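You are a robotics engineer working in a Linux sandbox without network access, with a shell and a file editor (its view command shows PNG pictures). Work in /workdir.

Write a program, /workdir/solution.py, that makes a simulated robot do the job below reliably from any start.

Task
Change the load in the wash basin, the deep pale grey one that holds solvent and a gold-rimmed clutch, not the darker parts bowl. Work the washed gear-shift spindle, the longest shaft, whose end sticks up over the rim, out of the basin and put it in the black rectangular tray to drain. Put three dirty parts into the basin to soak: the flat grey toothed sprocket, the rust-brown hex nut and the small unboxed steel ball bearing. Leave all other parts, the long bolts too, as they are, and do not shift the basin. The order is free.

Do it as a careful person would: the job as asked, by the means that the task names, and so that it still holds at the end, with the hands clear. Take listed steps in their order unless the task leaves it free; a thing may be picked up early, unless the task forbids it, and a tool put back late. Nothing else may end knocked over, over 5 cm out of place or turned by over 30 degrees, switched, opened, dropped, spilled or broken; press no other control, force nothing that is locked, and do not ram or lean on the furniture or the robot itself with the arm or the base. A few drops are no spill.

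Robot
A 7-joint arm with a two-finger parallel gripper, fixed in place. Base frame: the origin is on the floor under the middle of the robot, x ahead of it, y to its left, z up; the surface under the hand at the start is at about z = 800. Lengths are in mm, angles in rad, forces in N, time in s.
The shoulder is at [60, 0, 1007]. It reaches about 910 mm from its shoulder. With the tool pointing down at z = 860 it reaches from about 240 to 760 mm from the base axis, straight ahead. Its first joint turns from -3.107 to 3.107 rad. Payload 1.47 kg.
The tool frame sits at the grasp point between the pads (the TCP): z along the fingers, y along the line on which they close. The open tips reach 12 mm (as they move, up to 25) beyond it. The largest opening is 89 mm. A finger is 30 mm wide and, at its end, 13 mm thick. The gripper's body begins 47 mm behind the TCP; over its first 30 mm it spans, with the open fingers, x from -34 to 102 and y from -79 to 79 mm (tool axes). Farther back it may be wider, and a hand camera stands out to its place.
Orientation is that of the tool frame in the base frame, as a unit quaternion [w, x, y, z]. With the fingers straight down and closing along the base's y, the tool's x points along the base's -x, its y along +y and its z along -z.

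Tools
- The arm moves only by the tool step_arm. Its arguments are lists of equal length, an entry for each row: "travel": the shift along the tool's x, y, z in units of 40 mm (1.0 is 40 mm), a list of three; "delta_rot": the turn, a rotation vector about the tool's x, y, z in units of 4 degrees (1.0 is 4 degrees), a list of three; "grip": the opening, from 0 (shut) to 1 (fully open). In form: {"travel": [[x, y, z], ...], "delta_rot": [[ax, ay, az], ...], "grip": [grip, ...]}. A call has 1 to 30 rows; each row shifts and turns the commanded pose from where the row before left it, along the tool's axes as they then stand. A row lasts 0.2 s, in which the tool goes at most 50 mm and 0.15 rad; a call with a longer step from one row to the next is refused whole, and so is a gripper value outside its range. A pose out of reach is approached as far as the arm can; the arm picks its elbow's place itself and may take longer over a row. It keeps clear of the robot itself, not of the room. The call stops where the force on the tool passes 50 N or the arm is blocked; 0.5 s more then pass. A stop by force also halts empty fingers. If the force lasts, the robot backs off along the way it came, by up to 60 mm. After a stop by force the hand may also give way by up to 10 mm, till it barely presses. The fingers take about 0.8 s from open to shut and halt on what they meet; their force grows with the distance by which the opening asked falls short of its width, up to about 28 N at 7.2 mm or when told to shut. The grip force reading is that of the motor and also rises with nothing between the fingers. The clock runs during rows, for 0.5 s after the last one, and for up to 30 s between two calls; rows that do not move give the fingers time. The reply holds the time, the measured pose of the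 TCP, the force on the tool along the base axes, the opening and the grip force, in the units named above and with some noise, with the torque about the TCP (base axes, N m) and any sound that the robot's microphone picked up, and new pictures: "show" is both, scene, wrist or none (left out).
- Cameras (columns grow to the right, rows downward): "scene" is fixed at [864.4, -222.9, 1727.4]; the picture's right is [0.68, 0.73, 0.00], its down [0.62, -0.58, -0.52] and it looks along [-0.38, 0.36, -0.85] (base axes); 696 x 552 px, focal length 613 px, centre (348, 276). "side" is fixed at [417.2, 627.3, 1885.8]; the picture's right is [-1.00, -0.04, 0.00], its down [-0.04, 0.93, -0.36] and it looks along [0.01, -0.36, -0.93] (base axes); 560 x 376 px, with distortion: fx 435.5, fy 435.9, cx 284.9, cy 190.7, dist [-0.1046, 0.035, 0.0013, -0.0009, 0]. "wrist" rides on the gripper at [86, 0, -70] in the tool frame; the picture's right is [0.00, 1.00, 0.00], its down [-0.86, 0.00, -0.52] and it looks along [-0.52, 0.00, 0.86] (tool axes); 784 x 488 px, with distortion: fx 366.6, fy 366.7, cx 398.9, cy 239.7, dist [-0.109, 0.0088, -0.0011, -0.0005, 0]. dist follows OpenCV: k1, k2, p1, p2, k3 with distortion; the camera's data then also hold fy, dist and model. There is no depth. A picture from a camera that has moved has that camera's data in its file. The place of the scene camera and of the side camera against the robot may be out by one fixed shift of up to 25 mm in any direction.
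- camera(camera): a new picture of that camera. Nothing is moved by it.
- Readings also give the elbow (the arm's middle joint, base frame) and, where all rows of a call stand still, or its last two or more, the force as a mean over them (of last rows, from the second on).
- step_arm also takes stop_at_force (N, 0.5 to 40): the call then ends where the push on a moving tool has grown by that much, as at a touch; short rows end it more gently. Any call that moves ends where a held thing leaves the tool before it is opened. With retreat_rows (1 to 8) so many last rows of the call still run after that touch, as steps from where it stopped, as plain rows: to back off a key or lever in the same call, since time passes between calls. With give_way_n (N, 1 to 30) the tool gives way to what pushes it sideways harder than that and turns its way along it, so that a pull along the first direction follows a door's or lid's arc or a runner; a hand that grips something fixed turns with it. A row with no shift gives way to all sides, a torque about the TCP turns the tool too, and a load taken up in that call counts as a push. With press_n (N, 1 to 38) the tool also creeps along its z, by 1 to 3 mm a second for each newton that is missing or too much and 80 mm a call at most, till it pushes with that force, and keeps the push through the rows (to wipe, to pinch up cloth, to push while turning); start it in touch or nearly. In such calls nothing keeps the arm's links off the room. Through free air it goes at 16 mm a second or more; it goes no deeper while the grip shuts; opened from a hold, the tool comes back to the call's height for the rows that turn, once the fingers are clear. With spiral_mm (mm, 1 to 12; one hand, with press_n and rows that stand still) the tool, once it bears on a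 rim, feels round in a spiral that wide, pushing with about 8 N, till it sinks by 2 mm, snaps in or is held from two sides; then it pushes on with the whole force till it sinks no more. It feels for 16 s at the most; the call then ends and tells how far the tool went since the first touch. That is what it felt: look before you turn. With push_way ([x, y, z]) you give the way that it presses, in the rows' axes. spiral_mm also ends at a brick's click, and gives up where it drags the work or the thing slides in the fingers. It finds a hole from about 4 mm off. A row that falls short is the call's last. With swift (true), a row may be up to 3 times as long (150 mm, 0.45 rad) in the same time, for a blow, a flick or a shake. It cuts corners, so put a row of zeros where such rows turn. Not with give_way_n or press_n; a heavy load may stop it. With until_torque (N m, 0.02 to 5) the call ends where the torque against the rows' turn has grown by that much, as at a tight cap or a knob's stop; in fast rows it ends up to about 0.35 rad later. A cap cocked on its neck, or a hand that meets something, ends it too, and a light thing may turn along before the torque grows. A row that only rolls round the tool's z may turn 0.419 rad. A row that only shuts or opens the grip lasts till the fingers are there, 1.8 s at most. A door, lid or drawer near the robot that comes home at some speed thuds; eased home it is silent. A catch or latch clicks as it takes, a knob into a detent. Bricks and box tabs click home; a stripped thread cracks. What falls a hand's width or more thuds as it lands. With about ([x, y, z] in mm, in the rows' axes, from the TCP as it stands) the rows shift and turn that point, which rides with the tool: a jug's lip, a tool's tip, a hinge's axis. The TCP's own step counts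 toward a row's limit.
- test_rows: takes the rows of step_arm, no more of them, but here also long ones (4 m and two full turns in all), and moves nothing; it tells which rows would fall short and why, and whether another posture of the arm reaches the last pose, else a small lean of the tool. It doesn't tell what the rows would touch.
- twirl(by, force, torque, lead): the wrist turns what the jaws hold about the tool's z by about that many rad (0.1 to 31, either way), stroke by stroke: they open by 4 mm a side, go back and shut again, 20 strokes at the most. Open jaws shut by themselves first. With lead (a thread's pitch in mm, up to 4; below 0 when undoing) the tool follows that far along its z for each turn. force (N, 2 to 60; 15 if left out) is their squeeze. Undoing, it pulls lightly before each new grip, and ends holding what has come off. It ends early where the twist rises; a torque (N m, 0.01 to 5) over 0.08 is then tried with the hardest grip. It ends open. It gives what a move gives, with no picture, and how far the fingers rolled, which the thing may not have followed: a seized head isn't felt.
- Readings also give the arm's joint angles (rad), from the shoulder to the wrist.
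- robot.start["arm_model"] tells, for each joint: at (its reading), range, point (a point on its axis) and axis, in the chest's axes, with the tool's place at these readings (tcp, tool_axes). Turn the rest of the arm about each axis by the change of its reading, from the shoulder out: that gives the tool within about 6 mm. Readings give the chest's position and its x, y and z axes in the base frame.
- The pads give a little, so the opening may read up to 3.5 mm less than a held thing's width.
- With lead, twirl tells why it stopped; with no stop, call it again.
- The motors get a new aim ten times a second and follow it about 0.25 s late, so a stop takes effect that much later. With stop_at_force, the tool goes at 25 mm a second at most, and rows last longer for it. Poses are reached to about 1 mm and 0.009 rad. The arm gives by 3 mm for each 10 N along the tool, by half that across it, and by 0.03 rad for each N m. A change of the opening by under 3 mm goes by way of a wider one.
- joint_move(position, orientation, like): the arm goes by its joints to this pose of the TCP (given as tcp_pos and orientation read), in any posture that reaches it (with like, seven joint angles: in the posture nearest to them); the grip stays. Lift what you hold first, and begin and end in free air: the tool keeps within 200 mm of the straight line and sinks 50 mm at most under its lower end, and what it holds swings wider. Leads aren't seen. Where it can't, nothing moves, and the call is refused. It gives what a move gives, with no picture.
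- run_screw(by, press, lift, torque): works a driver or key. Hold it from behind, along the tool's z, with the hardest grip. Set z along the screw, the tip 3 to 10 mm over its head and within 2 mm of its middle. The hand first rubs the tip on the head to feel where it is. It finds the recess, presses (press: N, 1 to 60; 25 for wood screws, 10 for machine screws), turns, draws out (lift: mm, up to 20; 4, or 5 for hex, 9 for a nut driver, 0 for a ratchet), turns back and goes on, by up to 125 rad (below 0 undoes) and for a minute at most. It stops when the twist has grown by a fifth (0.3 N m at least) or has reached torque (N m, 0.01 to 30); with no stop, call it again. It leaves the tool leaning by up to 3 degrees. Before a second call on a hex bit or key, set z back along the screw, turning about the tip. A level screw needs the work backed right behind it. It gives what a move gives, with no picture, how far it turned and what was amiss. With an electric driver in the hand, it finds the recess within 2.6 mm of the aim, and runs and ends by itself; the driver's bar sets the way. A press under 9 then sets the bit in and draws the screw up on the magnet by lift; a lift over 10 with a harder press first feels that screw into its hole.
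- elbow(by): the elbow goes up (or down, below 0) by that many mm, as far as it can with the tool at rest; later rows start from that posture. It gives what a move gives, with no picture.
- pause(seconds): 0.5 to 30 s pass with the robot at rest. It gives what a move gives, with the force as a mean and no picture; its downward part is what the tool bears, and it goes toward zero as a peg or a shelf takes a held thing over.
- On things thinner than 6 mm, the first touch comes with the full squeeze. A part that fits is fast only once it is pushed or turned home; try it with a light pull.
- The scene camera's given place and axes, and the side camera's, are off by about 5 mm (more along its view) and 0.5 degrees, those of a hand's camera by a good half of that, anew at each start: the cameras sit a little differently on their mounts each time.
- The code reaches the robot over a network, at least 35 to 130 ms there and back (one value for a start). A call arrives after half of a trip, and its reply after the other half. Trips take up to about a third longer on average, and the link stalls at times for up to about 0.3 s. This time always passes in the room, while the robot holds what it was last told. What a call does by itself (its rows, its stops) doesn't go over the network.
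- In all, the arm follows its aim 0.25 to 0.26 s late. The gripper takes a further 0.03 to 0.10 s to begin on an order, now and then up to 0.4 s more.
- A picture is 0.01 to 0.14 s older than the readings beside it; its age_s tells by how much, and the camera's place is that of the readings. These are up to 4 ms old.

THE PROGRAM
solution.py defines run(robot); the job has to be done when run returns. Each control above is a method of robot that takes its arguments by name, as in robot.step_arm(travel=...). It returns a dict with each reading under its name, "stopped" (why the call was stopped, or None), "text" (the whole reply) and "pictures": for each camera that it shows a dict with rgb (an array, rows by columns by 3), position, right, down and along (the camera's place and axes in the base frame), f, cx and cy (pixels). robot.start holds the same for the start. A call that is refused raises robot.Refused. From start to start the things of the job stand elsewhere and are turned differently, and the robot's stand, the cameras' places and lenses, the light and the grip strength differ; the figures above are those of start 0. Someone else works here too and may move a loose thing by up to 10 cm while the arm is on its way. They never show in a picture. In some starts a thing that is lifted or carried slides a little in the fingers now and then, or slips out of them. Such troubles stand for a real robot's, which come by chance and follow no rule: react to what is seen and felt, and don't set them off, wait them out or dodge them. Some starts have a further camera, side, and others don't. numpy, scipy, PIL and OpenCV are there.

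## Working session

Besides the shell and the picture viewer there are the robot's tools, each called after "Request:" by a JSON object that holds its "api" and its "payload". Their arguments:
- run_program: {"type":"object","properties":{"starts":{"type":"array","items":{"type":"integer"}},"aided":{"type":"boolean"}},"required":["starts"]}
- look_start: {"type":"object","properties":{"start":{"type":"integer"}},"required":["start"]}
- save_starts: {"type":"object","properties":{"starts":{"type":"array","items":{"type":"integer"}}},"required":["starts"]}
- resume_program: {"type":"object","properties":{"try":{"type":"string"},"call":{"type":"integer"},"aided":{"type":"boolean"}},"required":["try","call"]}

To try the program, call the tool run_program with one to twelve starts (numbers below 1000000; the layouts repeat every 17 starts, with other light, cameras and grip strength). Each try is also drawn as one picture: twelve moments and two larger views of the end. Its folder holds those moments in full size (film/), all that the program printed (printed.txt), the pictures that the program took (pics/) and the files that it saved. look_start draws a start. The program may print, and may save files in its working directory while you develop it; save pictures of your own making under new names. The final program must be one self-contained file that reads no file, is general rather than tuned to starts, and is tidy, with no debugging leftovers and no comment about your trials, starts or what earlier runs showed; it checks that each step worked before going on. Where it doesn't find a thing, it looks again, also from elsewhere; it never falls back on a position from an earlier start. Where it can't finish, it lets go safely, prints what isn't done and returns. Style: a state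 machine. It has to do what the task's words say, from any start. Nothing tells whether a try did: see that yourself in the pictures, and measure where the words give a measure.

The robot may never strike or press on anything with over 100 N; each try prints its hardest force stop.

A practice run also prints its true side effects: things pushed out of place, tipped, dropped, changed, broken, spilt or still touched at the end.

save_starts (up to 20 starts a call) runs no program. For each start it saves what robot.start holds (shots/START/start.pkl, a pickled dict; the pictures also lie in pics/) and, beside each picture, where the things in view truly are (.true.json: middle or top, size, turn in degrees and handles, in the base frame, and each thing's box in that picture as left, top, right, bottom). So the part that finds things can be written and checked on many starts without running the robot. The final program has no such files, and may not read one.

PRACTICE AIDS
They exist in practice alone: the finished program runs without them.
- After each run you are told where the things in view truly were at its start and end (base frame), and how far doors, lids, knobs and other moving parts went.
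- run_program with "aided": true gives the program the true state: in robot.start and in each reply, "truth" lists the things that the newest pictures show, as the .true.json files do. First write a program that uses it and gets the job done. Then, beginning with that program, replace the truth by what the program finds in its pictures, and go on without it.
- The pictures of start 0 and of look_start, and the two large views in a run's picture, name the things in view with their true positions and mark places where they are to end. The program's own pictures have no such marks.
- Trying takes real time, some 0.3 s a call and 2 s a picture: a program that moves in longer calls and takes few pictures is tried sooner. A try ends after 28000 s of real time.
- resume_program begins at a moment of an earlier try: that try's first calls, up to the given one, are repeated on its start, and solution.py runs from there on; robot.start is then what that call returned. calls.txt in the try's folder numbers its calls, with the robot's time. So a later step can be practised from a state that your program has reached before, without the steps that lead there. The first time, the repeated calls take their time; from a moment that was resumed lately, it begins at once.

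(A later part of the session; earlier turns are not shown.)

View /workdir/dev/a.png

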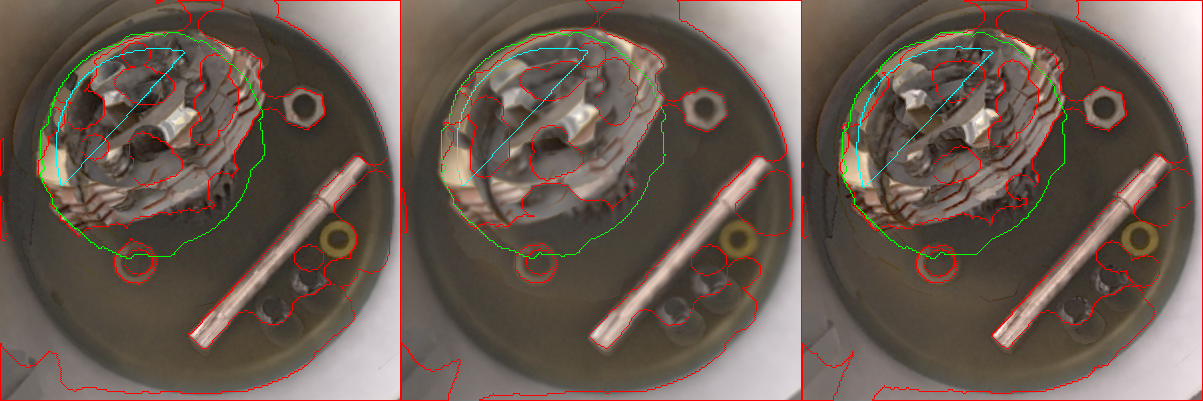

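```bash
cd /workdir; ls; ls dev dev/src runs; wc -l dev/src/*; cat dev/build.sh; cat dev/tail.py
```

```text
dev
pics
runs
shots
solution.py
start0
dev:
a.png
an1.py
b.png
base.py
brief.sh
build.sh
cal.pkl
cal.py
cal2.py
cal3.py
ed.py
geo.py
geo2.py
geo3.py
hs.py
kin.py
lib.py
m0.png
m1.png
m2.png
mont.py
old
pk.py
proto.py
src
sumy.py
t1.py
t10.py
t11.py
t12.py
t13.py
t14.py
t15.py
t16.py
t2.py
t20.py
t21.py
t22.py
t23.py
t24.py
t3.py
t4.py
t5.py
t6.py
t7.py
t8.py
t9.py
tail.py
z1.py
z2.py
z3.py

dev/src:
a_core.py
b_hand.py
c_find.py
d_parts.py
e_plan.py
f_arm.py
g_job.py

runs:
002_start0
003_start0
004_start0
005_start1
005_start11
005_start12
005_start13
005_start15
005_start3
005_start4
005_start9
006_start0
007_start0
008_start11
008_start12
008_start2
008_start9
009_start2
009_start3
009_start5
009_start6
009_start8
009_start9
  245 dev/src/a_core.py
   77 dev/src/b_hand.py
  321 dev/src/c_find.py
  145 dev/src/d_parts.py
  296 dev/src/e_plan.py
  108 dev/src/f_arm.py
  406 dev/src/g_job.py
 1598 total
#!/bin/bash
cd /workdir/dev
cat src/[a-g]_*.py > /workdir/solution.py
[ "$1" = final ] || cat tail.py $1 >> /workdir/solution.py
python -m pyflakes /workdir/solution.py 2>/dev/null; python -c "import ast;ast.parse(open('/workdir/solution.py').read())"; wc -l /workdir/solution.py


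# ======================================================= DEV ONLY
import pickle, time, traceback
np.set_printoptions(precision=2, suppress=True, linewidth=220)
_LOG = []
def log(*a):
    with open('log.txt', 'a') as f: print(*a, file=f)
_truth = {}
def _wrap(name):
    f = globals()[name]
    def g(*a, **k):
        t0 = time.process_time(); r = f(*a, **k)
        extra = getattr(g, 'score', '')
        log(f'    {name}', [round(time.process_time() - t0, 1)], str(r).replace('\n', '')[:330], extra); return r
    globals()[name] = g
for _n in ('camera_offset', 'find_spindle', 'locate_part', 'part_leads', 'find_clutch'): _wrap(_n)
def _wrapm(cls, name, show):
    f = getattr(cls, name)
    def g(self, *a, **k):
        t0 = time.process_time(); r = f(self, *a, **k); log(f'    {name}', [round(time.process_time() - t0, 1)], *show(self, r)); return r
    setattr(cls, name, g)
_step = Arm.step
def _s(self, poses, **k):
    try: _step(self, poses, **k)
    finally:
        if 'stop_at_force' in k or len(poses) < 3: log('          err', self.pose[0] - self.aim[0], turn_between(self.aim[1], self.pose[1]))
Arm.step = _s
_wrapm(Basin, 'refit', lambda s, r: (s.origin, r[0].origin, round(r[1], 2)))
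_wrapm(Tray, 'refit', lambda s, r: (s.origin, r[0].origin, r[0].axes[:, 2], round(r[1], 2)))
_wrapm(Bench, 'spindle_grasp', lambda s, r: (r[0], r[1][:, 2], r[2]))
_wrapm(Bench, 'tray_berth', lambda s, r: (r[0], r[1][:, 2], getattr(s, 'dbg', [0, 0])[:2]))
_wrapm(Bench, 'part_grasp', lambda s, r: (r[0], r[1], r[2][:, 2], r[2][:, 0]))
_wrapm(Bench, 'way_off', lambda s, r: (r[-1][0] - r[0][0],))
_wrapm(Bench, 'soaking_path', lambda s, r: (getattr(s, 'dbg', ''),))
for _t in State:
    if _t is not State.END:
        def _mk(f, n):
            def g(self):
                log(n, self.arm.reading['t'], getattr(self.waiting[0], 'name', 'spindle') if self.waiting else ''); return f(self)
            return g
        setattr(Job, _t.name.lower(), _mk(getattr(Job, _t.name.lower()), _t.name))
class _Robot:
    def __init__(s, r): s.r = r; s.start = r.start; s.Refused = r.Refused; s.last = r.start; s.n = 0; s.calls = 0
    def rep(s, w, l):
        s.last = l; s.calls += 1
        x = [q for q in l['text'].split('\n') if not q.startswith(('t:', 'tcp', 'orie', 'wrist', 'ft_', 'open', 'finger', 'joint', 'elbow', 'chest', 'stop', 'truth'))]
        log('      .', s.calls, w, l['t'], l['tcp_pos'], 'F', l['wrist_force'], 'op', l['opening'], 'j3', l['joint angles'][2], (l['stopped'] or '')[:70], *x); return l
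    def step_arm(s, **k):
        if 'FAULT' in globals(): k = FAULT(s, k)
        return s.rep(f"step{len(k['grip'])}" + (f"g{k['stop_at_force']}" if 'stop_at_force' in k else ''), s.r.step_arm(**k))
    def joint_move(s, **k):
        try: l = s.rep('jm', s.r.joint_move(**k)); log('          err', np.subtract(l['tcp_pos'], k['position']), l['joint angles']); return l
        except s.Refused as e: log('REFUSED', e); raise
    def camera(s, **k):
        r = s.r.camera(**k); s.calls += 1
        pickle.dump((r, s.last), open(f'{s.n:03d}_wrist.pkl', 'wb')); log('      pic', s.n); s.n += 1
        for t in r.get('truth', []):
            if t['name'] in ('gear-shift spindle', 'drain tray', 'front sprocket', 'wash basin', 'rusty nut', 'worn ball bearing') and np.abs(np.subtract(_truth.get(t['name'], 0), t['centre'])).max() > 1.5:
                _truth[t['name']] = t['centre']; log('        TRUE', t['name'], t['centre'], t['yaw'], t['tilt'])
        return r
def run(robot):
    try: Job(_Robot(robot)).run()
    except Exception: log(traceback.format_exc()); print(traceback.format_exc())
```

```bash
cd /workdir/dev/src; cat a_core.py b_hand.py c_find.py
```

```text
"""Change the load of the wash basin: spindle out into the tray, three dirty parts in.

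Lengths are in mm and angles in degrees unless a name says otherwise; places are in the base frame.
"""
import contextlib
import copy
import itertools
from collections import Counter
from dataclasses import dataclass
from enum import Enum, auto

import cv2
import numpy as np
from scipy import ndimage
from scipy.spatial.transform import Rotation

UP = np.array([0.0, 0.0, 1.0])
BENCH = 800.0


# ---------------------------------------------------------------- geometry

def unit(v):
    return v / np.maximum(np.linalg.norm(v, axis=-1, keepdims=True), 1e-9)


def dot(a, b):
    return np.sum(a * b, axis=-1)


def heading(degrees):
    """The level unit vector of a compass direction."""
    a = np.radians(degrees)
    return np.stack([np.cos(a), np.sin(a), np.zeros_like(a)], -1)


def turned(rotation_vectors):
    return Rotation.from_rotvec(rotation_vectors, degrees=True).as_matrix()


def placed(points, origin, axes):
    """Points of a body in the base frame, for one pose or for many."""
    return origin[..., None, :] + points @ np.swapaxes(axes, -1, -2)


def turn_between(axes, later):
    """The rotation vector that leads from one set of axes to another, about the first set."""
    return Rotation.from_matrix(axes.T @ later).as_rotvec(degrees=True)


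def between(start, goal, count):
    """Evenly spaced poses after start, up to goal."""
    (place, axes), turn = start, turn_between(start[1], goal[1])
    return [(place + share * (goal[0] - place), axes @ turned(share * turn)) for share in np.arange(1, count + 1) / count]


def segment(a, b, step):
    return np.linspace(a, b, int(np.linalg.norm(np.subtract(b, a)) / step) + 2)


def straight(a, b, step):
    """Points and tangents of a straight edge."""
    points = segment(a, b, step)
    return points, np.broadcast_to(unit(points[-1] - points[0]), points.shape)


def circle(radius, height=0.0, count=60):
    """Points and tangents of a level circle round the origin."""
    angles = np.arange(count) * 360 / count
    return radius * heading(angles) + height * UP, heading(angles + 90)


def joined(*outlines):
    return tuple(np.vstack(part) for part in zip(*outlines))


def minimise(cost, guess, spread, rounds=14, count=120):
    """Cross-entropy search. cost takes a row for each candidate; gives the best row and its cost."""
    random = np.random.default_rng(0)
    best = mean = np.array(guess, float)
    cover = np.diag(np.square(np.array(spread, float)))
    for _ in range(rounds):
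        tried = random.multivariate_normal(mean, cover, count, method="eigh")
        tried[0] = best
        costs = cost(tried)
        elite = tried[np.argsort(costs)[:count // 7]]
        best, mean = elite[0], elite.mean(0)
        cover = 0.75 * np.cov(elite.T) + 0.25 * cover
    return best, float(costs.min())


def explore(cost, low, high, count=3000, keep=3):
    """Searches a whole box: the best few of many random candidates are refined."""
    tried = np.random.default_rng(0).uniform(low, high, (count, len(low)))
    costs = np.concatenate([cost(rows) for rows in np.array_split(tried, count // 250)])
    spread = np.subtract(high, low) / 14
    return min((minimise(cost, tried[k], spread) for k in np.argsort(costs)[:keep]), key=lambda fit: fit[1])


# ---------------------------------------------------------------- pictures

def edge_field(rgb, thin):
    """Edge directions as doubled-angle vectors, of nearly unit length on any clear edge."""
    light = np.sqrt(rgb.mean(2) + 10)
    smooth = cv2.GaussianBlur(np.dstack([light, (rgb[..., 0] - rgb[..., 2]) / light]), (0, 0), 0.8)
    gx, gy = cv2.Sobel(smooth, cv2.CV_32F, 1, 0) / 8, cv2.Sobel(smooth, cv2.CV_32F, 0, 1) / 8
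    stronger = np.argmax(gx * gx + gy * gy, 2)[..., None]
    gx, gy = (np.take_along_axis(g, stronger, 2)[..., 0] for g in (gx, gy))
    size = np.hypot(gx, gy) + 1e-6
    weight = size ** 2 / (size ** 2 + 0.15 ** 2)
    if thin:
        v, u = np.indices(size.shape, np.float32)
        ahead, behind = (cv2.remap(size, u + k * gx / size, v + k * gy / size, cv2.INTER_LINEAR)
                         for k in (1, -1))
        weight *= np.clip(1 + 4 * (size - np.maximum(ahead, behind)) / size, 0, 1)
    return np.dstack([gx * gx - gy * gy, 2 * gx * gy]) * (weight / size ** 2)[..., None]


def patches(mask, least):
    """The connected parts of a mask that have more than so many cells."""
    labels, _ = ndimage.label(mask)
    return mask & (np.bincount(labels.ravel())[labels] > least)


class View:
    """A picture with its camera. offset corrects the camera's place, along its own axes."""

    def __init__(self, picture, offset=np.zeros(3)):
        self.rgb = np.asarray(picture["rgb"], np.float32)
        self.grey = self.rgb.mean(2)
        self.axes = np.array([picture["right"], picture["down"], picture["along"]], float)
        self.eye = np.array(picture["position"], float) + offset @ self.axes
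        self.lens = np.array([[picture["f"], 0, picture["cx"]],
                              [0, picture.get("fy", picture["f"]), picture["cy"]], [0, 0, 1.0]])
        self.dist = np.array(picture.get("dist", np.zeros(5)), float)
        self.clear = np.ones(self.grey.shape, np.float32)
        self.blurred = {}

    def pixels(self, points):
        local = ((points - self.eye) @ self.axes.T).astype(np.float32)
        depth = np.maximum(local[..., 2], 1)
        x, y = np.clip(local[..., 0] / depth, -1.7, 1.7), np.clip(local[..., 1] / depth, -1.7, 1.7)
        k1, k2, p1, p2, k3 = self.dist.tolist()
        r = x * x + y * y
        gain = np.maximum(1 + r * (k1 + r * (k2 + r * k3)), 0.7)
        u = x * gain + 2 * p1 * x * y + p2 * (r + 2 * x * x)
        v = y * gain + 2 * p2 * x * y + p1 * (r + 2 * y * y)
        (fx, _, cx), (_, fy, cy) = self.lens[:2].tolist()
        return np.stack([fx * u + cx, fy * v + cy], -1)

    def rays(self, pixels):
        flat = cv2.undistortPoints(np.array(pixels, float).reshape(-1, 1, 2), self.lens, self.dist)
        return unit(np.insert(flat[:, 0], 2, 1, axis=1) @ self.axes)

    def read(self, layer, points):
        """A layer of the picture at points in space (an array of rows of them); 0 outside it."""
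        return cv2.remap(layer, self.pixels(points), None, cv2.INTER_LINEAR)

    def without(self, *bodies):
        """This view, disregarding what convex bodies with the given corners cover."""
        view = copy.copy(self)
        view.clear, view.blurred = self.clear.copy(), {}
        for corners in bodies:
            hull = cv2.convexHull(self.pixels(corners).round().astype(np.int32))
            cv2.fillConvexPoly(view.clear, hull, 0)
            cv2.polylines(view.clear, [hull], True, 0, 9)
        return view

    def change_since(self, earlier):
        """For each pixel, whether it differs from what an earlier view from the same pose showed."""
        v, u = np.indices(self.grey.shape)
        rays = self.rays(np.dstack([u, v])).reshape(self.rgb.shape)
        points = self.eye + rays * ((BENCH + 30 - self.eye[2]) / np.minimum(rays[..., 2:], -0.1))
        now, then = (np.log(cv2.GaussianBlur(rgb, (0, 0), 1) + 15) for rgb in (self.rgb, earlier.read(earlier.rgb, points)))
        seen = cv2.erode(self.clear * earlier.read(earlier.clear, points), np.ones((7, 7)), borderValue=0) > 0.99
        shade = np.clip(128 + 100 * (now - then), 0, 255).astype(np.uint8)
        now -= (cv2.medianBlur(shade, 121) - 128.0) / 100
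        near = np.ones((3, 3))
        differs = np.maximum(now - cv2.dilate(then, near), cv2.erode(then, near) - now).max(2) > 0.13
        return patches(ndimage.binary_closing(differs & seen, iterations=2), 40)

    def where_changed(self, earlier):
        """This view, disregarding all that looks as it did in an earlier view from the same pose."""
        view = self.without()
        view.clear *= ndimage.binary_fill_holes(ndimage.binary_dilation(self.change_since(earlier), iterations=6))
        return view

    def support(self, points, tangents, blur):
        """For each point of an outline, how well an edge of the picture runs along it (-1 to 1)."""
        if blur not in self.blurred:
            field = edge_field(self.rgb, thin=True) * self.clear[..., None]
            self.blurred[blur] = cv2.GaussianBlur(field, (0, 0), blur) * (0.8 + 0.9 * blur)
        here = self.pixels(points)
        a, b = np.moveaxis(unit(self.pixels(points + tangents) - here), -1, 0)
        field = cv2.remap(self.blurred[blur], here, None, cv2.INTER_LINEAR)
        return np.clip(field[..., 0] * (b * b - a * a) - 2 * field[..., 1] * a * b, -1, 1)


class Chart:
    """A square, level grid of places round a centre, to look at pictures from straight above."""

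    def __init__(self, centre, half, step):
        self.step = step
        ticks = np.arange(-round(half / step), round(half / step) + 1) * step
        x, y = np.meshgrid(ticks, ticks)
        self.places = np.stack([x, y, np.zeros_like(x)], -1) + centre

    def at(self, layer, points, outside=0.0):
        """A layer of the chart under points (an array of rows of them)."""
        cells = ((points - self.places[0, 0])[..., :2] / self.step).astype(np.float32)
        return cv2.remap(layer.astype(np.float32), cells, None, cv2.INTER_LINEAR, borderValue=outside)

    def peaks(self, score, apart, count):
        """The places and values of the highest local peaks of a layer."""
        rows, columns = np.nonzero(score == ndimage.maximum_filter(score, int(apart / self.step)))
        order = np.argsort(-score[rows, columns])[:count]
        return [(self.places[r, c], score[r, c]) for r, c in zip(rows[order], columns[order])]

    def edges(self, view):
        field = edge_field(view.read(view.rgb, self.places), thin=False)
        return field * cv2.erode(view.read(view.clear, self.places), np.ones((5, 5)))[..., None]

    def match(self, field, outline, blur):
        """How well an edge field follows a level outline centred on each place."""
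        points, tangents = outline
        reach = int((np.abs(points[:, :2]).max() + 3 * blur) / self.step) + 2
        columns, rows = (points[:, :2] / self.step + reach).round().astype(int).T
        a, b = tangents[:, 0], tangents[:, 1]
        score = 0
        for channel, weights in enumerate((b * b - a * a, -2 * a * b)):
            kernel = np.zeros((2 * reach + 1,) * 2, np.float32)
            np.add.at(kernel, (rows, columns), weights / len(points))
            kernel = cv2.GaussianBlur(kernel, (0, 0), blur / self.step)
            score += cv2.filter2D(field[..., channel], -1, kernel, borderType=cv2.BORDER_CONSTANT)
        return score


def fit_outline(views, outline, guess, spread, blurs=(2.5, 1.0)):
    """Fits the parameters of outline(parameters, view) to the edges of the views."""
    for blur in blurs:
        def cost(rows):
            return -np.mean([view.support(*outline(rows, view), blur).mean(-1) for view in views], 0)
        guess, misfit = minimise(cost, guess, spread)
        spread = np.multiply(spread, 0.35)
    return guess, -misfit


# ---------------------------------------------------------------- the hand's shape

FULL_OPENING = 89.0
CAMERA_MOUNT = np.array([86.0, 0.0, -70.0])
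MIRROR = np.array([1, -1, 1])
OPEN_FINGER_PROFILE = np.array([(15, 52.9, -18), (15, 51.2, 9.3), (15, 44.4, 9.3),
                                (-15, 44.6, 10.6), (-15, 44.5, -22)])


def tip_reach(opening):
    """How far the finger tips stand beyond the TCP; they swing on 55 mm links."""
    return np.sqrt(55 ** 2 - (opening / 2 - 9) ** 2) - 30


def box_shell(xs, ys, zs, step=12):
    ticks = [np.linspace(a, b, int(np.ceil((b - a) / step)) + 1) for a, b in (xs, ys, zs)]
    grid = np.stack(np.meshgrid(*ticks, indexing="ij"), -1)
    outside = np.ones(grid.shape[:3], bool)
    outside[1:-1, 1:-1, 1:-1] = False
    return grid[outside]


def finger_shape(opening):
    """Points on the finger at +y, in the tool frame."""
    points = []
    for back in (0, 6, 13, 21, 30, 39, 48, 57, 66):
        inner, outer = max(0, back - 48), 6.5 + 0.45 * back
        points += [(x, opening / 2 + y, tip_reach(opening) - back)
                   for x in (-15, -5, 5, 15) for y in (inner, outer)]
    return np.array(points)


def hand_shape(opening):
    """Points on the whole hand, in the tool frame."""
    side = np.vstack([finger_shape(opening), box_shell((-7, 7), (62, 79), (-62, -42)),
                      box_shell((-7, 7), (72, 86), (-88, -60))])
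    body = box_shell((-23, 23), (-53, 53), (-150, -47), 14)
    body[:, 0] *= 1 + (-47 - body[:, 2]) / 160
    return np.vstack([side, side * MIRROR, body, box_shell((-57, -33), (-15, 15), (-122, -80), 15),
                      box_shell((74, 112), (-16, 16), (-100, -64), 16)])


def tool_axes(compass, lean, roll=0.0):
    """The tool leaning from straight down towards a compass direction, the camera on that side."""
    angles = np.stack(np.broadcast_arrays(compass, -lean, -roll), -1)
    return Rotation.from_euler("ZYZ", angles, degrees=True).as_matrix() * [1, -1, -1]


def camera_offset(shots):
    """How far the hand camera sits from its given place, from the open fingers' silhouettes."""
    mount = np.mean([(picture["position"] - place) @ axes for picture, place, axes in shots], 0)
    pose = {name: np.mean([picture[name] @ axes for picture, _, axes in shots], 0)
            for name in ("right", "down", "along")}
    view = View(dict(shots[0][0], position=mount, rgb=np.mean([s[0]["rgb"] for s in shots], 0), **pose))
    light = cv2.GaussianBlur(np.log(view.grey + 8), (0, 0), 1)
    corners = OPEN_FINGER_PROFILE
    points = np.vstack([np.linspace(a, b, 12)[1:-1] for a, b in zip(corners, corners[1:])])
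    tangents = np.repeat(unit(np.diff(corners, axis=0)), 10, 0)
    points, tangents = joined((points, tangents), (points * MIRROR, -tangents * MIRROR))
    offset = np.zeros(3)
    for gap, spread in ((16, 4), (6, 2), (2, 0.7)):
        def cost(rows):
            shifted = points - (rows @ view.axes)[:, None]
            here = view.pixels(shifted)
            out = gap * unit(view.pixels(shifted + tangents) - here)[..., ::-1] * np.float32([-1, 1])
            inside, outside = (cv2.remap(light, here + side, None, cv2.INTER_LINEAR,
                                         borderMode=cv2.BORDER_REPLICATE) for side in (-out, out))
            return np.tanh(inside - outside).mean(-1)
        offset, misfit = minimise(cost, offset, [spread] * 3)
    return offset if misfit < -0.3 else np.zeros(3)


def wrist_view(picture, place, axes, opening, offset):
    fingers = [placed(finger_shape(opening) * side, place, axes) for side in (1, MIRROR)]
    return View(picture, offset).without(*fingers)


# ---------------------------------------------------------------- the things: shapes and finders

def cylinder_gap(points, centre, axis, radius, half_length):
    """Signed distance from points to a solid cylinder."""
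    offset = points - centre
< truncated lines 330-336 >
...idth):
    """Distance to a flaring wall with a rolled rim, in its cross-section (outward, upward)."""
    dx, dz = np.subtract(top, foot)
    share = np.clip(((out - foot[0]) * dx + (height - foot[1]) * dz) / (dx * dx + dz * dz), 0, 1)
    wall = np.hypot(out - foot[0] - share * dx, height - foot[1] - share * dz) - 2
    rim = np.hypot(out - np.clip(out, top[0] + 3, top[0] + rim_width - 5), height - top[1]) - 5
    return np.minimum(wall, rim)


@dataclass
class Basin:
    """The wash basin; origin is the middle of its foot."""
    origin: np.ndarray
    RIM, HEIGHT, FLOOR_RADIUS, FLOOR = 121.0, 92.0, 89.0, 4.0
    OUTLINE = joined(circle(121.2, 90.8), circle(107.8, 92.5), circle(94.5, 14))

    def radius_of(self, points):
        return np.linalg.norm((points - self.origin)[..., :2], axis=-1)

    def gap(self, points):
        radius, height = self.radius_of(points), points[..., 2] - self.origin[2]
        return np.minimum(wall_gap(radius, height, (91, 2), (111, 87), 11),
                          np.maximum(height - self.FLOOR, radius - self.FLOOR_RADIUS))

    def refit(self, views):
        points, tangents = self.OUTLINE
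        shift, score = fit_outline(
            views, lambda rows, _: (points + self.origin + np.insert(rows, 2, 0, 1)[:, None], tangents),
            [0, 0], [4, 4])
        return Basin(self.origin + np.append(shift, 0)), score

    def shown_by(self, view):
        points, tangents = self.OUTLINE
        s = view.support(points[None] + self.origin, tangents, 2.5).mean(); log('basin shown', s)
        return s > 0.1


def basin_candidates(views):
    """Round vessels of the basin's size, the palest first."""
    chart = Chart(np.array([550, 0, BENCH + Basin.HEIGHT]), 750, 2.5)
    found = []
    for view in views:
        for place, score in chart.peaks(chart.match(chart.edges(view), circle(Basin.RIM, 0, 200), 2), 150, 2):
            basin = Basin(place - Basin.HEIGHT * UP)
            wall = view.read(view.grey, basin.origin + circle(102, 70)[0][None])
            found.append((score * np.mean(wall) / np.mean(view.grey), basin))
    found.sort(key=lambda item: -item[0])
    distinct = []
    for _, basin in found:
        if all(other.radius_of(basin.origin) > 100 for other in distinct):
            distinct.append(basin)
    return distinct


@dataclass
class Clutch:
    """The clutch in the basin; centre is the middle of its gold rim."""
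    centre: np.ndarray
    axis: np.ndarray

    def gap(self, points):
        return np.min([cylinder_gap(points, self.centre - depth * self.axis, self.axis, radius, half)
                       for depth, radius, half in ((18, 56, 13), (5, 53, 5), (0, 28, 10))], 0)


def find_clutch(views, basin):
    """Fits the gold rim, first by its colour and then by its edges. None if there is no such rim."""
    def ring(rows, outline):
        axes = turned(np.insert(rows[:, 3:], 2, 0, 1))
        return placed(outline[0], rows[:, :3], axes), outline[1] @ np.swapaxes(axes, 1, 2)

    gold = []
    for view in views:
        yellow = 3 * (view.rgb[..., 1] - view.rgb[..., 2]) / (view.rgb.sum(2) + 30)
        yellow -= np.median(view.read(yellow, basin.origin + circle(106, 75)[0][None]))
        gold.append(cv2.GaussianBlur(np.clip(yellow / 0.1 - 0.8, 0, 1) * np.clip(view.grey / 45 - 0.9, 0, 1), (0, 0), 5))

    def cost(rows):
        points = ring(rows, circle(46, 0, 30))[0]
        return -np.mean([view.read(layer, points).mean(-1) for view, layer in zip(views, gold)], 0)

    middle, span = np.r_[basin.origin + 50 * UP, 0, 0], np.array([55, 55, 35, 50, 50])
    guess, misfit = explore(cost, middle - span, middle + span)
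    if misfit > -0.45:
        return None
    rim = joined(circle(53.2), circle(39))
    row, _ = fit_outline(views, lambda rows, _: ring(rows, rim), guess, [1.5] * 5)
    return Clutch(row[:3], turned(np.append(row[3:], 0))[:, 2])


def rounded_rectangle(half_x, half_y, corner, height, step=9):
    pieces = []
    for quarter, (sx, sy) in enumerate(((1, 1), (-1, 1), (-1, -1), (1, -1))):
        angles = 90 * quarter + np.array([22.5, 45, 67.5])
        middle = np.array([sx * (half_x - corner), sy * (half_y - corner), height])
        pieces.append((middle + corner * heading(angles), heading(angles + 90)))
    for side in (1, -1):
        for a, b in (((side * half_x, corner - half_y, height), (side * half_x, half_y - corner, height)),
                     ((corner - half_x, side * half_y, height), (half_x - corner, side * half_y, height))):
            pieces.append(straight(a, b, step))
    return joined(*pieces)


@dataclass
class Tray:
    """The drain tray; origin is the middle of its floor, and the long sides run along its y."""
    origin: np.ndarray
    axes: np.ndarray
    HALF, CORNER, HEIGHT = np.array([110.0, 161.0]), 22.0, 47.0
    OUTLINE = joined(rounded_rectangle(121, 171, 27, 45), rounded_rectangle(111, 161.5, 23, 0))

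    def section(self, points):
        """How far points lie outside the floor's edge, and how high above the floor."""
        local = (points - self.origin) @ self.axes
        past = np.abs(local[..., :2]) - (self.HALF - self.CORNER)
        out = np.linalg.norm(np.maximum(past, 0), axis=-1) + np.minimum(past.max(-1), 0) - self.CORNER
        return out, local[..., 2]

    def wall_gap(self, points):
        return wall_gap(*self.section(points), (2, 0), (12, 42), 13)

    def on_floor(self, points):
        """The points of the floor's plane straight under or over the given ones."""
        return points - (self.section(points)[1] / self.axes[2, 2])[..., None] * UP

    def holds(self, points):
        out, height = self.section(points)
        return out.max() < 8 and height.max() < self.HEIGHT + 10

    def shown_by(self, view):
        points, tangents = self.OUTLINE
        s = view.support(placed(points, self.origin, self.axes)[None], tangents @ self.axes.T, 4.0).mean(); log('tray shown', s)
        return s > 0.1

    def walls(self):
        """The corners of the walls and rim, in short pieces."""
        corners = self.HALF * np.array([(1, 1), (-1, 1), (-1, -1), (1, -1), (1, 1)])
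        foot = np.vstack([segment(a, b, 40)[:-1] for a, b in zip(corners, corners[1:])])
        rings = [np.insert(foot * (1 + out / self.HALF), 2, height, axis=1)
                 for out, height in ((-3, 0), (10, self.HEIGHT), (25, self.HEIGHT), (25, self.HEIGHT - 8))]
        sections = placed(np.stack(rings, 1), self.origin, self.axes)
        return np.hstack([sections, np.roll(sections, 1, 0)])

    def refit(self, views, spread=3.0):
        def outline(rows, _):
            axes = turned(rows[:, 3:]) @ self.axes
            return (placed(self.OUTLINE[0], self.origin + rows[:, :3], axes),
                    self.OUTLINE[1] @ np.swapaxes(axes, 1, 2))
        row, score = fit_outline(views, outline, np.zeros(6), spread * np.array([1, 1, 1, 0.6, 0.6, 0.4]),
                                 (4, 2, 1))
        return Tray(self.origin + row[:3], turned(row[3:]) @ self.axes), score


def tray_candidates(views):
    """Rectangles of the tray's size, the clearest first."""
    chart = Chart(np.array([550, 0, BENCH + 5 + Tray.HEIGHT]), 750, 3)
    field = sum(chart.edges(view) for view in views)
    field /= np.maximum(sum(view.read(view.clear, chart.places) for view in views), 1)[..., None]
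    points, tangents = rounded_rectangle(126, 176, 32, 0, 3)
    yaws = np.arange(-90, 90, 3)
    scores = np.array([chart.match(field, (points @ axes.T, tangents @ axes.T), 4)
                       for axes in turned(yaws[:, None] * UP)])
    return [Tray(place - Tray.HEIGHT * UP, turned(chart.at(yaws[scores.argmax(0)], place[None, None])[0, 0] * UP))
            for place, _ in chart.peaks(scores.max(0), 120, 3)]


@dataclass
class Spindle:
    """The spindle; origin is its plain end, its x runs to the splined end and its z along the hooked arm."""
    origin: np.ndarray
    axes: np.ndarray
    LENGTH, COLLAR, RADIUS, COLLAR_RADIUS, ARM = 230.0, 169.0, 6.3, 8.3, 40.0
    BONES = np.vstack([segment((4, 0, 0), (226, 0, 0), 9), segment((168, 0, 9), (168, 0, 36), 9), [(150, 0, 31)]])

    def bones(self):
        """Points along shaft and arm; the metal lies within about RADIUS of them."""
        return placed(self.BONES, self.origin, self.axes)

    def point(self, along):
        return self.origin + along * self.axes[:, 0]

    def gap(self, points):
        return np.min([np.linalg.norm(points - bone, axis=-1) for bone in self.bones()], 0) - self.RADIUS - 1

    def shown_by(self, view):
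        s = spindle_scores([view], self.origin[None], self.axes[None, :, 0], 3.0)[0]; log('spindle shown', s)
        return s > 0.05


def spindle_marks():
    """Rows of (along, sideways, towards the eye, 1 if the edge runs crosswise, weight).

    The spindle's outline counts for it; edges that run on beside or beyond it count against it.
    """
    def sides(first, last, radius, step, weight):
        return [(s, side * radius, 0, 0, weight) for s in np.arange(first, last, step) for side in (1, -1)]

    def end(along, radius):
        return [(along, k * radius, radius * np.sqrt(1 - k * k), 1, 1) for k in (-0.5, 0, 0.5)]

    marks = np.array(sides(5, 98, 6.6, 10, 1) + sides(5, 98, 14, 20, -1)
                     + sides(102, 158, 6.3, 6, 1.5) + sides(102, 158, 10.5, 12, -2)
                     + sides(162, 179, 8.3, 5, 1.5) + sides(184, 230, 5.5, 6, 1.5) + sides(184, 230, 9.5, 12, -2)
                     + end(0, 3) + end(160, 8.3) + end(179, 8.3) + end(230, 2)
                     + sides(237, 260, 5.5, 10, -2) + sides(-28, -6, 6.3, 10, -2))
    marks[:, 4] /= marks[marks[:, 4] > 0, 4].sum()
    return marks


SPINDLE_MARKS = spindle_marks()


def spindle_scores(views, origin, direction, blur, marks=SPINDLE_MARKS):
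    """How well the views show spindles with these plain ends and directions (0 to 1)."""
    total = 0
    for view in views:
        across = unit(np.cross(direction, origin - view.eye))
        frame = np.stack([direction, across, np.cross(direction, across)], -2)
        support = view.support(origin[:, None] + marks[:, :3] @ frame, frame[:, marks[:, 3].astype(int)], blur)
        total += np.maximum(support, 0) @ marks[:, 4]
    return total / len(views)


def shaft_lines(views, centre, radius):
    """Guesses for the spindle's axis, from pairs of straight edges in two views: points and directions."""
    edges = []
    for view in views:
        lines = cv2.createLineSegmentDetector().detect((16 * np.sqrt(view.grey)).astype(np.uint8))[0]
        if lines is None:
            continue
        lines = lines.reshape(-1, 2, 2)
        lines = lines[ndimage.map_coordinates(view.clear, lines.mean(1).T[::-1], order=0) > 0]
        lines = lines[np.argsort(-np.linalg.norm(lines[:, 0] - lines[:, 1], axis=1))[:90]]
        if len(lines):
            edges.append((view, view.rays(lines).reshape(-1, 2, 3)))
    points, directions = [np.zeros((0, 3))], [np.zeros((0, 3))]
    for (one, a), (two, b) in itertools.combinations(edges, 2):
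        i, j, side_a, side_b = (index.ravel() for index in np.meshgrid(range(len(a)), range(len(b)), (1, -1), (1, -1)))
        na, nb = unit(np.cross(a[:, 0], a[:, 1]))[i], unit(np.cross(b[:, 0], b[:, 1]))[j]
        direction = np.cross(na, nb)
        keep = np.linalg.norm(direction, axis=1) > 0.12
        i, j, side_a, side_b, na, nb = (x[keep] for x in (i, j, side_a, side_b, na, nb))
        direction, middle = unit(direction[keep]), unit(a[i].sum(1))
        eye = one.eye + Spindle.RADIUS * side_a[:, None] * na
        point = eye + middle * ((dot(nb, two.eye - eye) + Spindle.RADIUS * side_b) / dot(nb, middle))[:, None]
        keep = ((np.linalg.norm((point - centre)[:, :2], axis=1) < radius) & (np.abs(direction[:, 2]) < 0.85)
                & (point[:, 2] > BENCH - 5) & (point[:, 2] < BENCH + 140)
                & (dot(unit(point - two.eye), unit(b[j].sum(1))) > 0.93))
        points.append(point[keep])
        directions.append(direction[keep])
    return np.vstack(points), np.vstack(directions)


def refit_spindle(views, origin, direction, spread=2.0):
    def line(rows):
        way = unit(direction + rows[:, 3:] / 80)
        return origin + 150 * direction + rows[:, :3] - 150 * way, way

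    row = np.zeros(6)
    for blur, size in ((1.6, spread), (1.0, spread / 2)):
        row, misfit = minimise(lambda rows: -spindle_scores(views, *line(rows), blur), row, [size] * 6, 10, 90)
    return -misfit, *(x[0] for x in line(row[None]))


def with_arm(views, origin, direction):
    """The spindle on this axis, turned so that its hooked arm fits the views, and how well that fits."""
    down = unit(np.cross(direction, np.cross(direction, UP)))
    arms = turned(np.arange(-108, 109, 4)[:, None] * direction) @ down
    axes = np.stack([np.broadcast_to(direction, arms.shape), np.cross(arms, direction), arms], -1)
    corners = np.array([(160.5, 0, 9), (160.5, 0, 27), (144, 0, 26), (144, 0, 33),
                        (160, 0, 38), (172, 0, 37), (174, 0, 9)])
    points, tangents = joined(*[straight(a, b, 3) for a, b in zip(corners, corners[1:])])
    points = placed(points, origin, axes)
    support, seen = 0, 0.3
    for view in views:
        face_on = np.abs(axes[:, :, 1] @ unit(origin + Spindle.COLLAR * direction - view.eye))
        support += face_on * view.support(points, tangents @ np.swapaxes(axes, 1, 2), 1.6).mean(1)
        seen += face_on
    score = support / seen - (points[..., 2].min(1) < BENCH - 4)
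    best = np.argmax(score - 0.1 * arms[:, 2])
    return Spindle(origin, axes[best]), score[best]


def find_spindle(views, centre, radius):
    """The spindle within a radius of a place, from three or more views; None if it isn't there."""
    points, directions = shaft_lines(views, centre, radius)
    strip = np.array([(s, side * out, 0, 0, weight) for s in range(-48, 49, 12) for side in (1, -1)
                      for out, weight in ((Spindle.RADIUS, 1), (12, -0.7))])
    if not len(points):
        return None
    strong = spindle_scores(views, points[:30000], directions[:30000], 1.6, strip)
    slide = np.tile(np.arange(0, Spindle.LENGTH, 4.0), 2)[:, None]
    signs = np.repeat([1, -1], len(slide) // 2)[:, None]
    guesses = []
    for k in np.argsort(-strong)[:120]:
        way = signs * directions[k]
        origin = points[k] - slide * way
        scores = spindle_scores(views, origin, way, 1.6)
        guesses.append((scores.max(), origin[scores.argmax()], way[scores.argmax()]))
    guesses.sort(key=lambda guess: -guess[0])
    fits = []
    for _, origin, direction in guesses[:8]:
        score, origin, direction = refit_spindle(views, origin, direction)
        spindle, arm_score = with_arm(views, origin, direction)
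        fits.append((score + 0.4 * arm_score, spindle))
    score, spindle = max(fits, key=lambda fit: fit[0])
    find_spindle.score = score; find_spindle.all=np.array([f[0] for f in fits])
    return spindle if score > 0.25 else None
```

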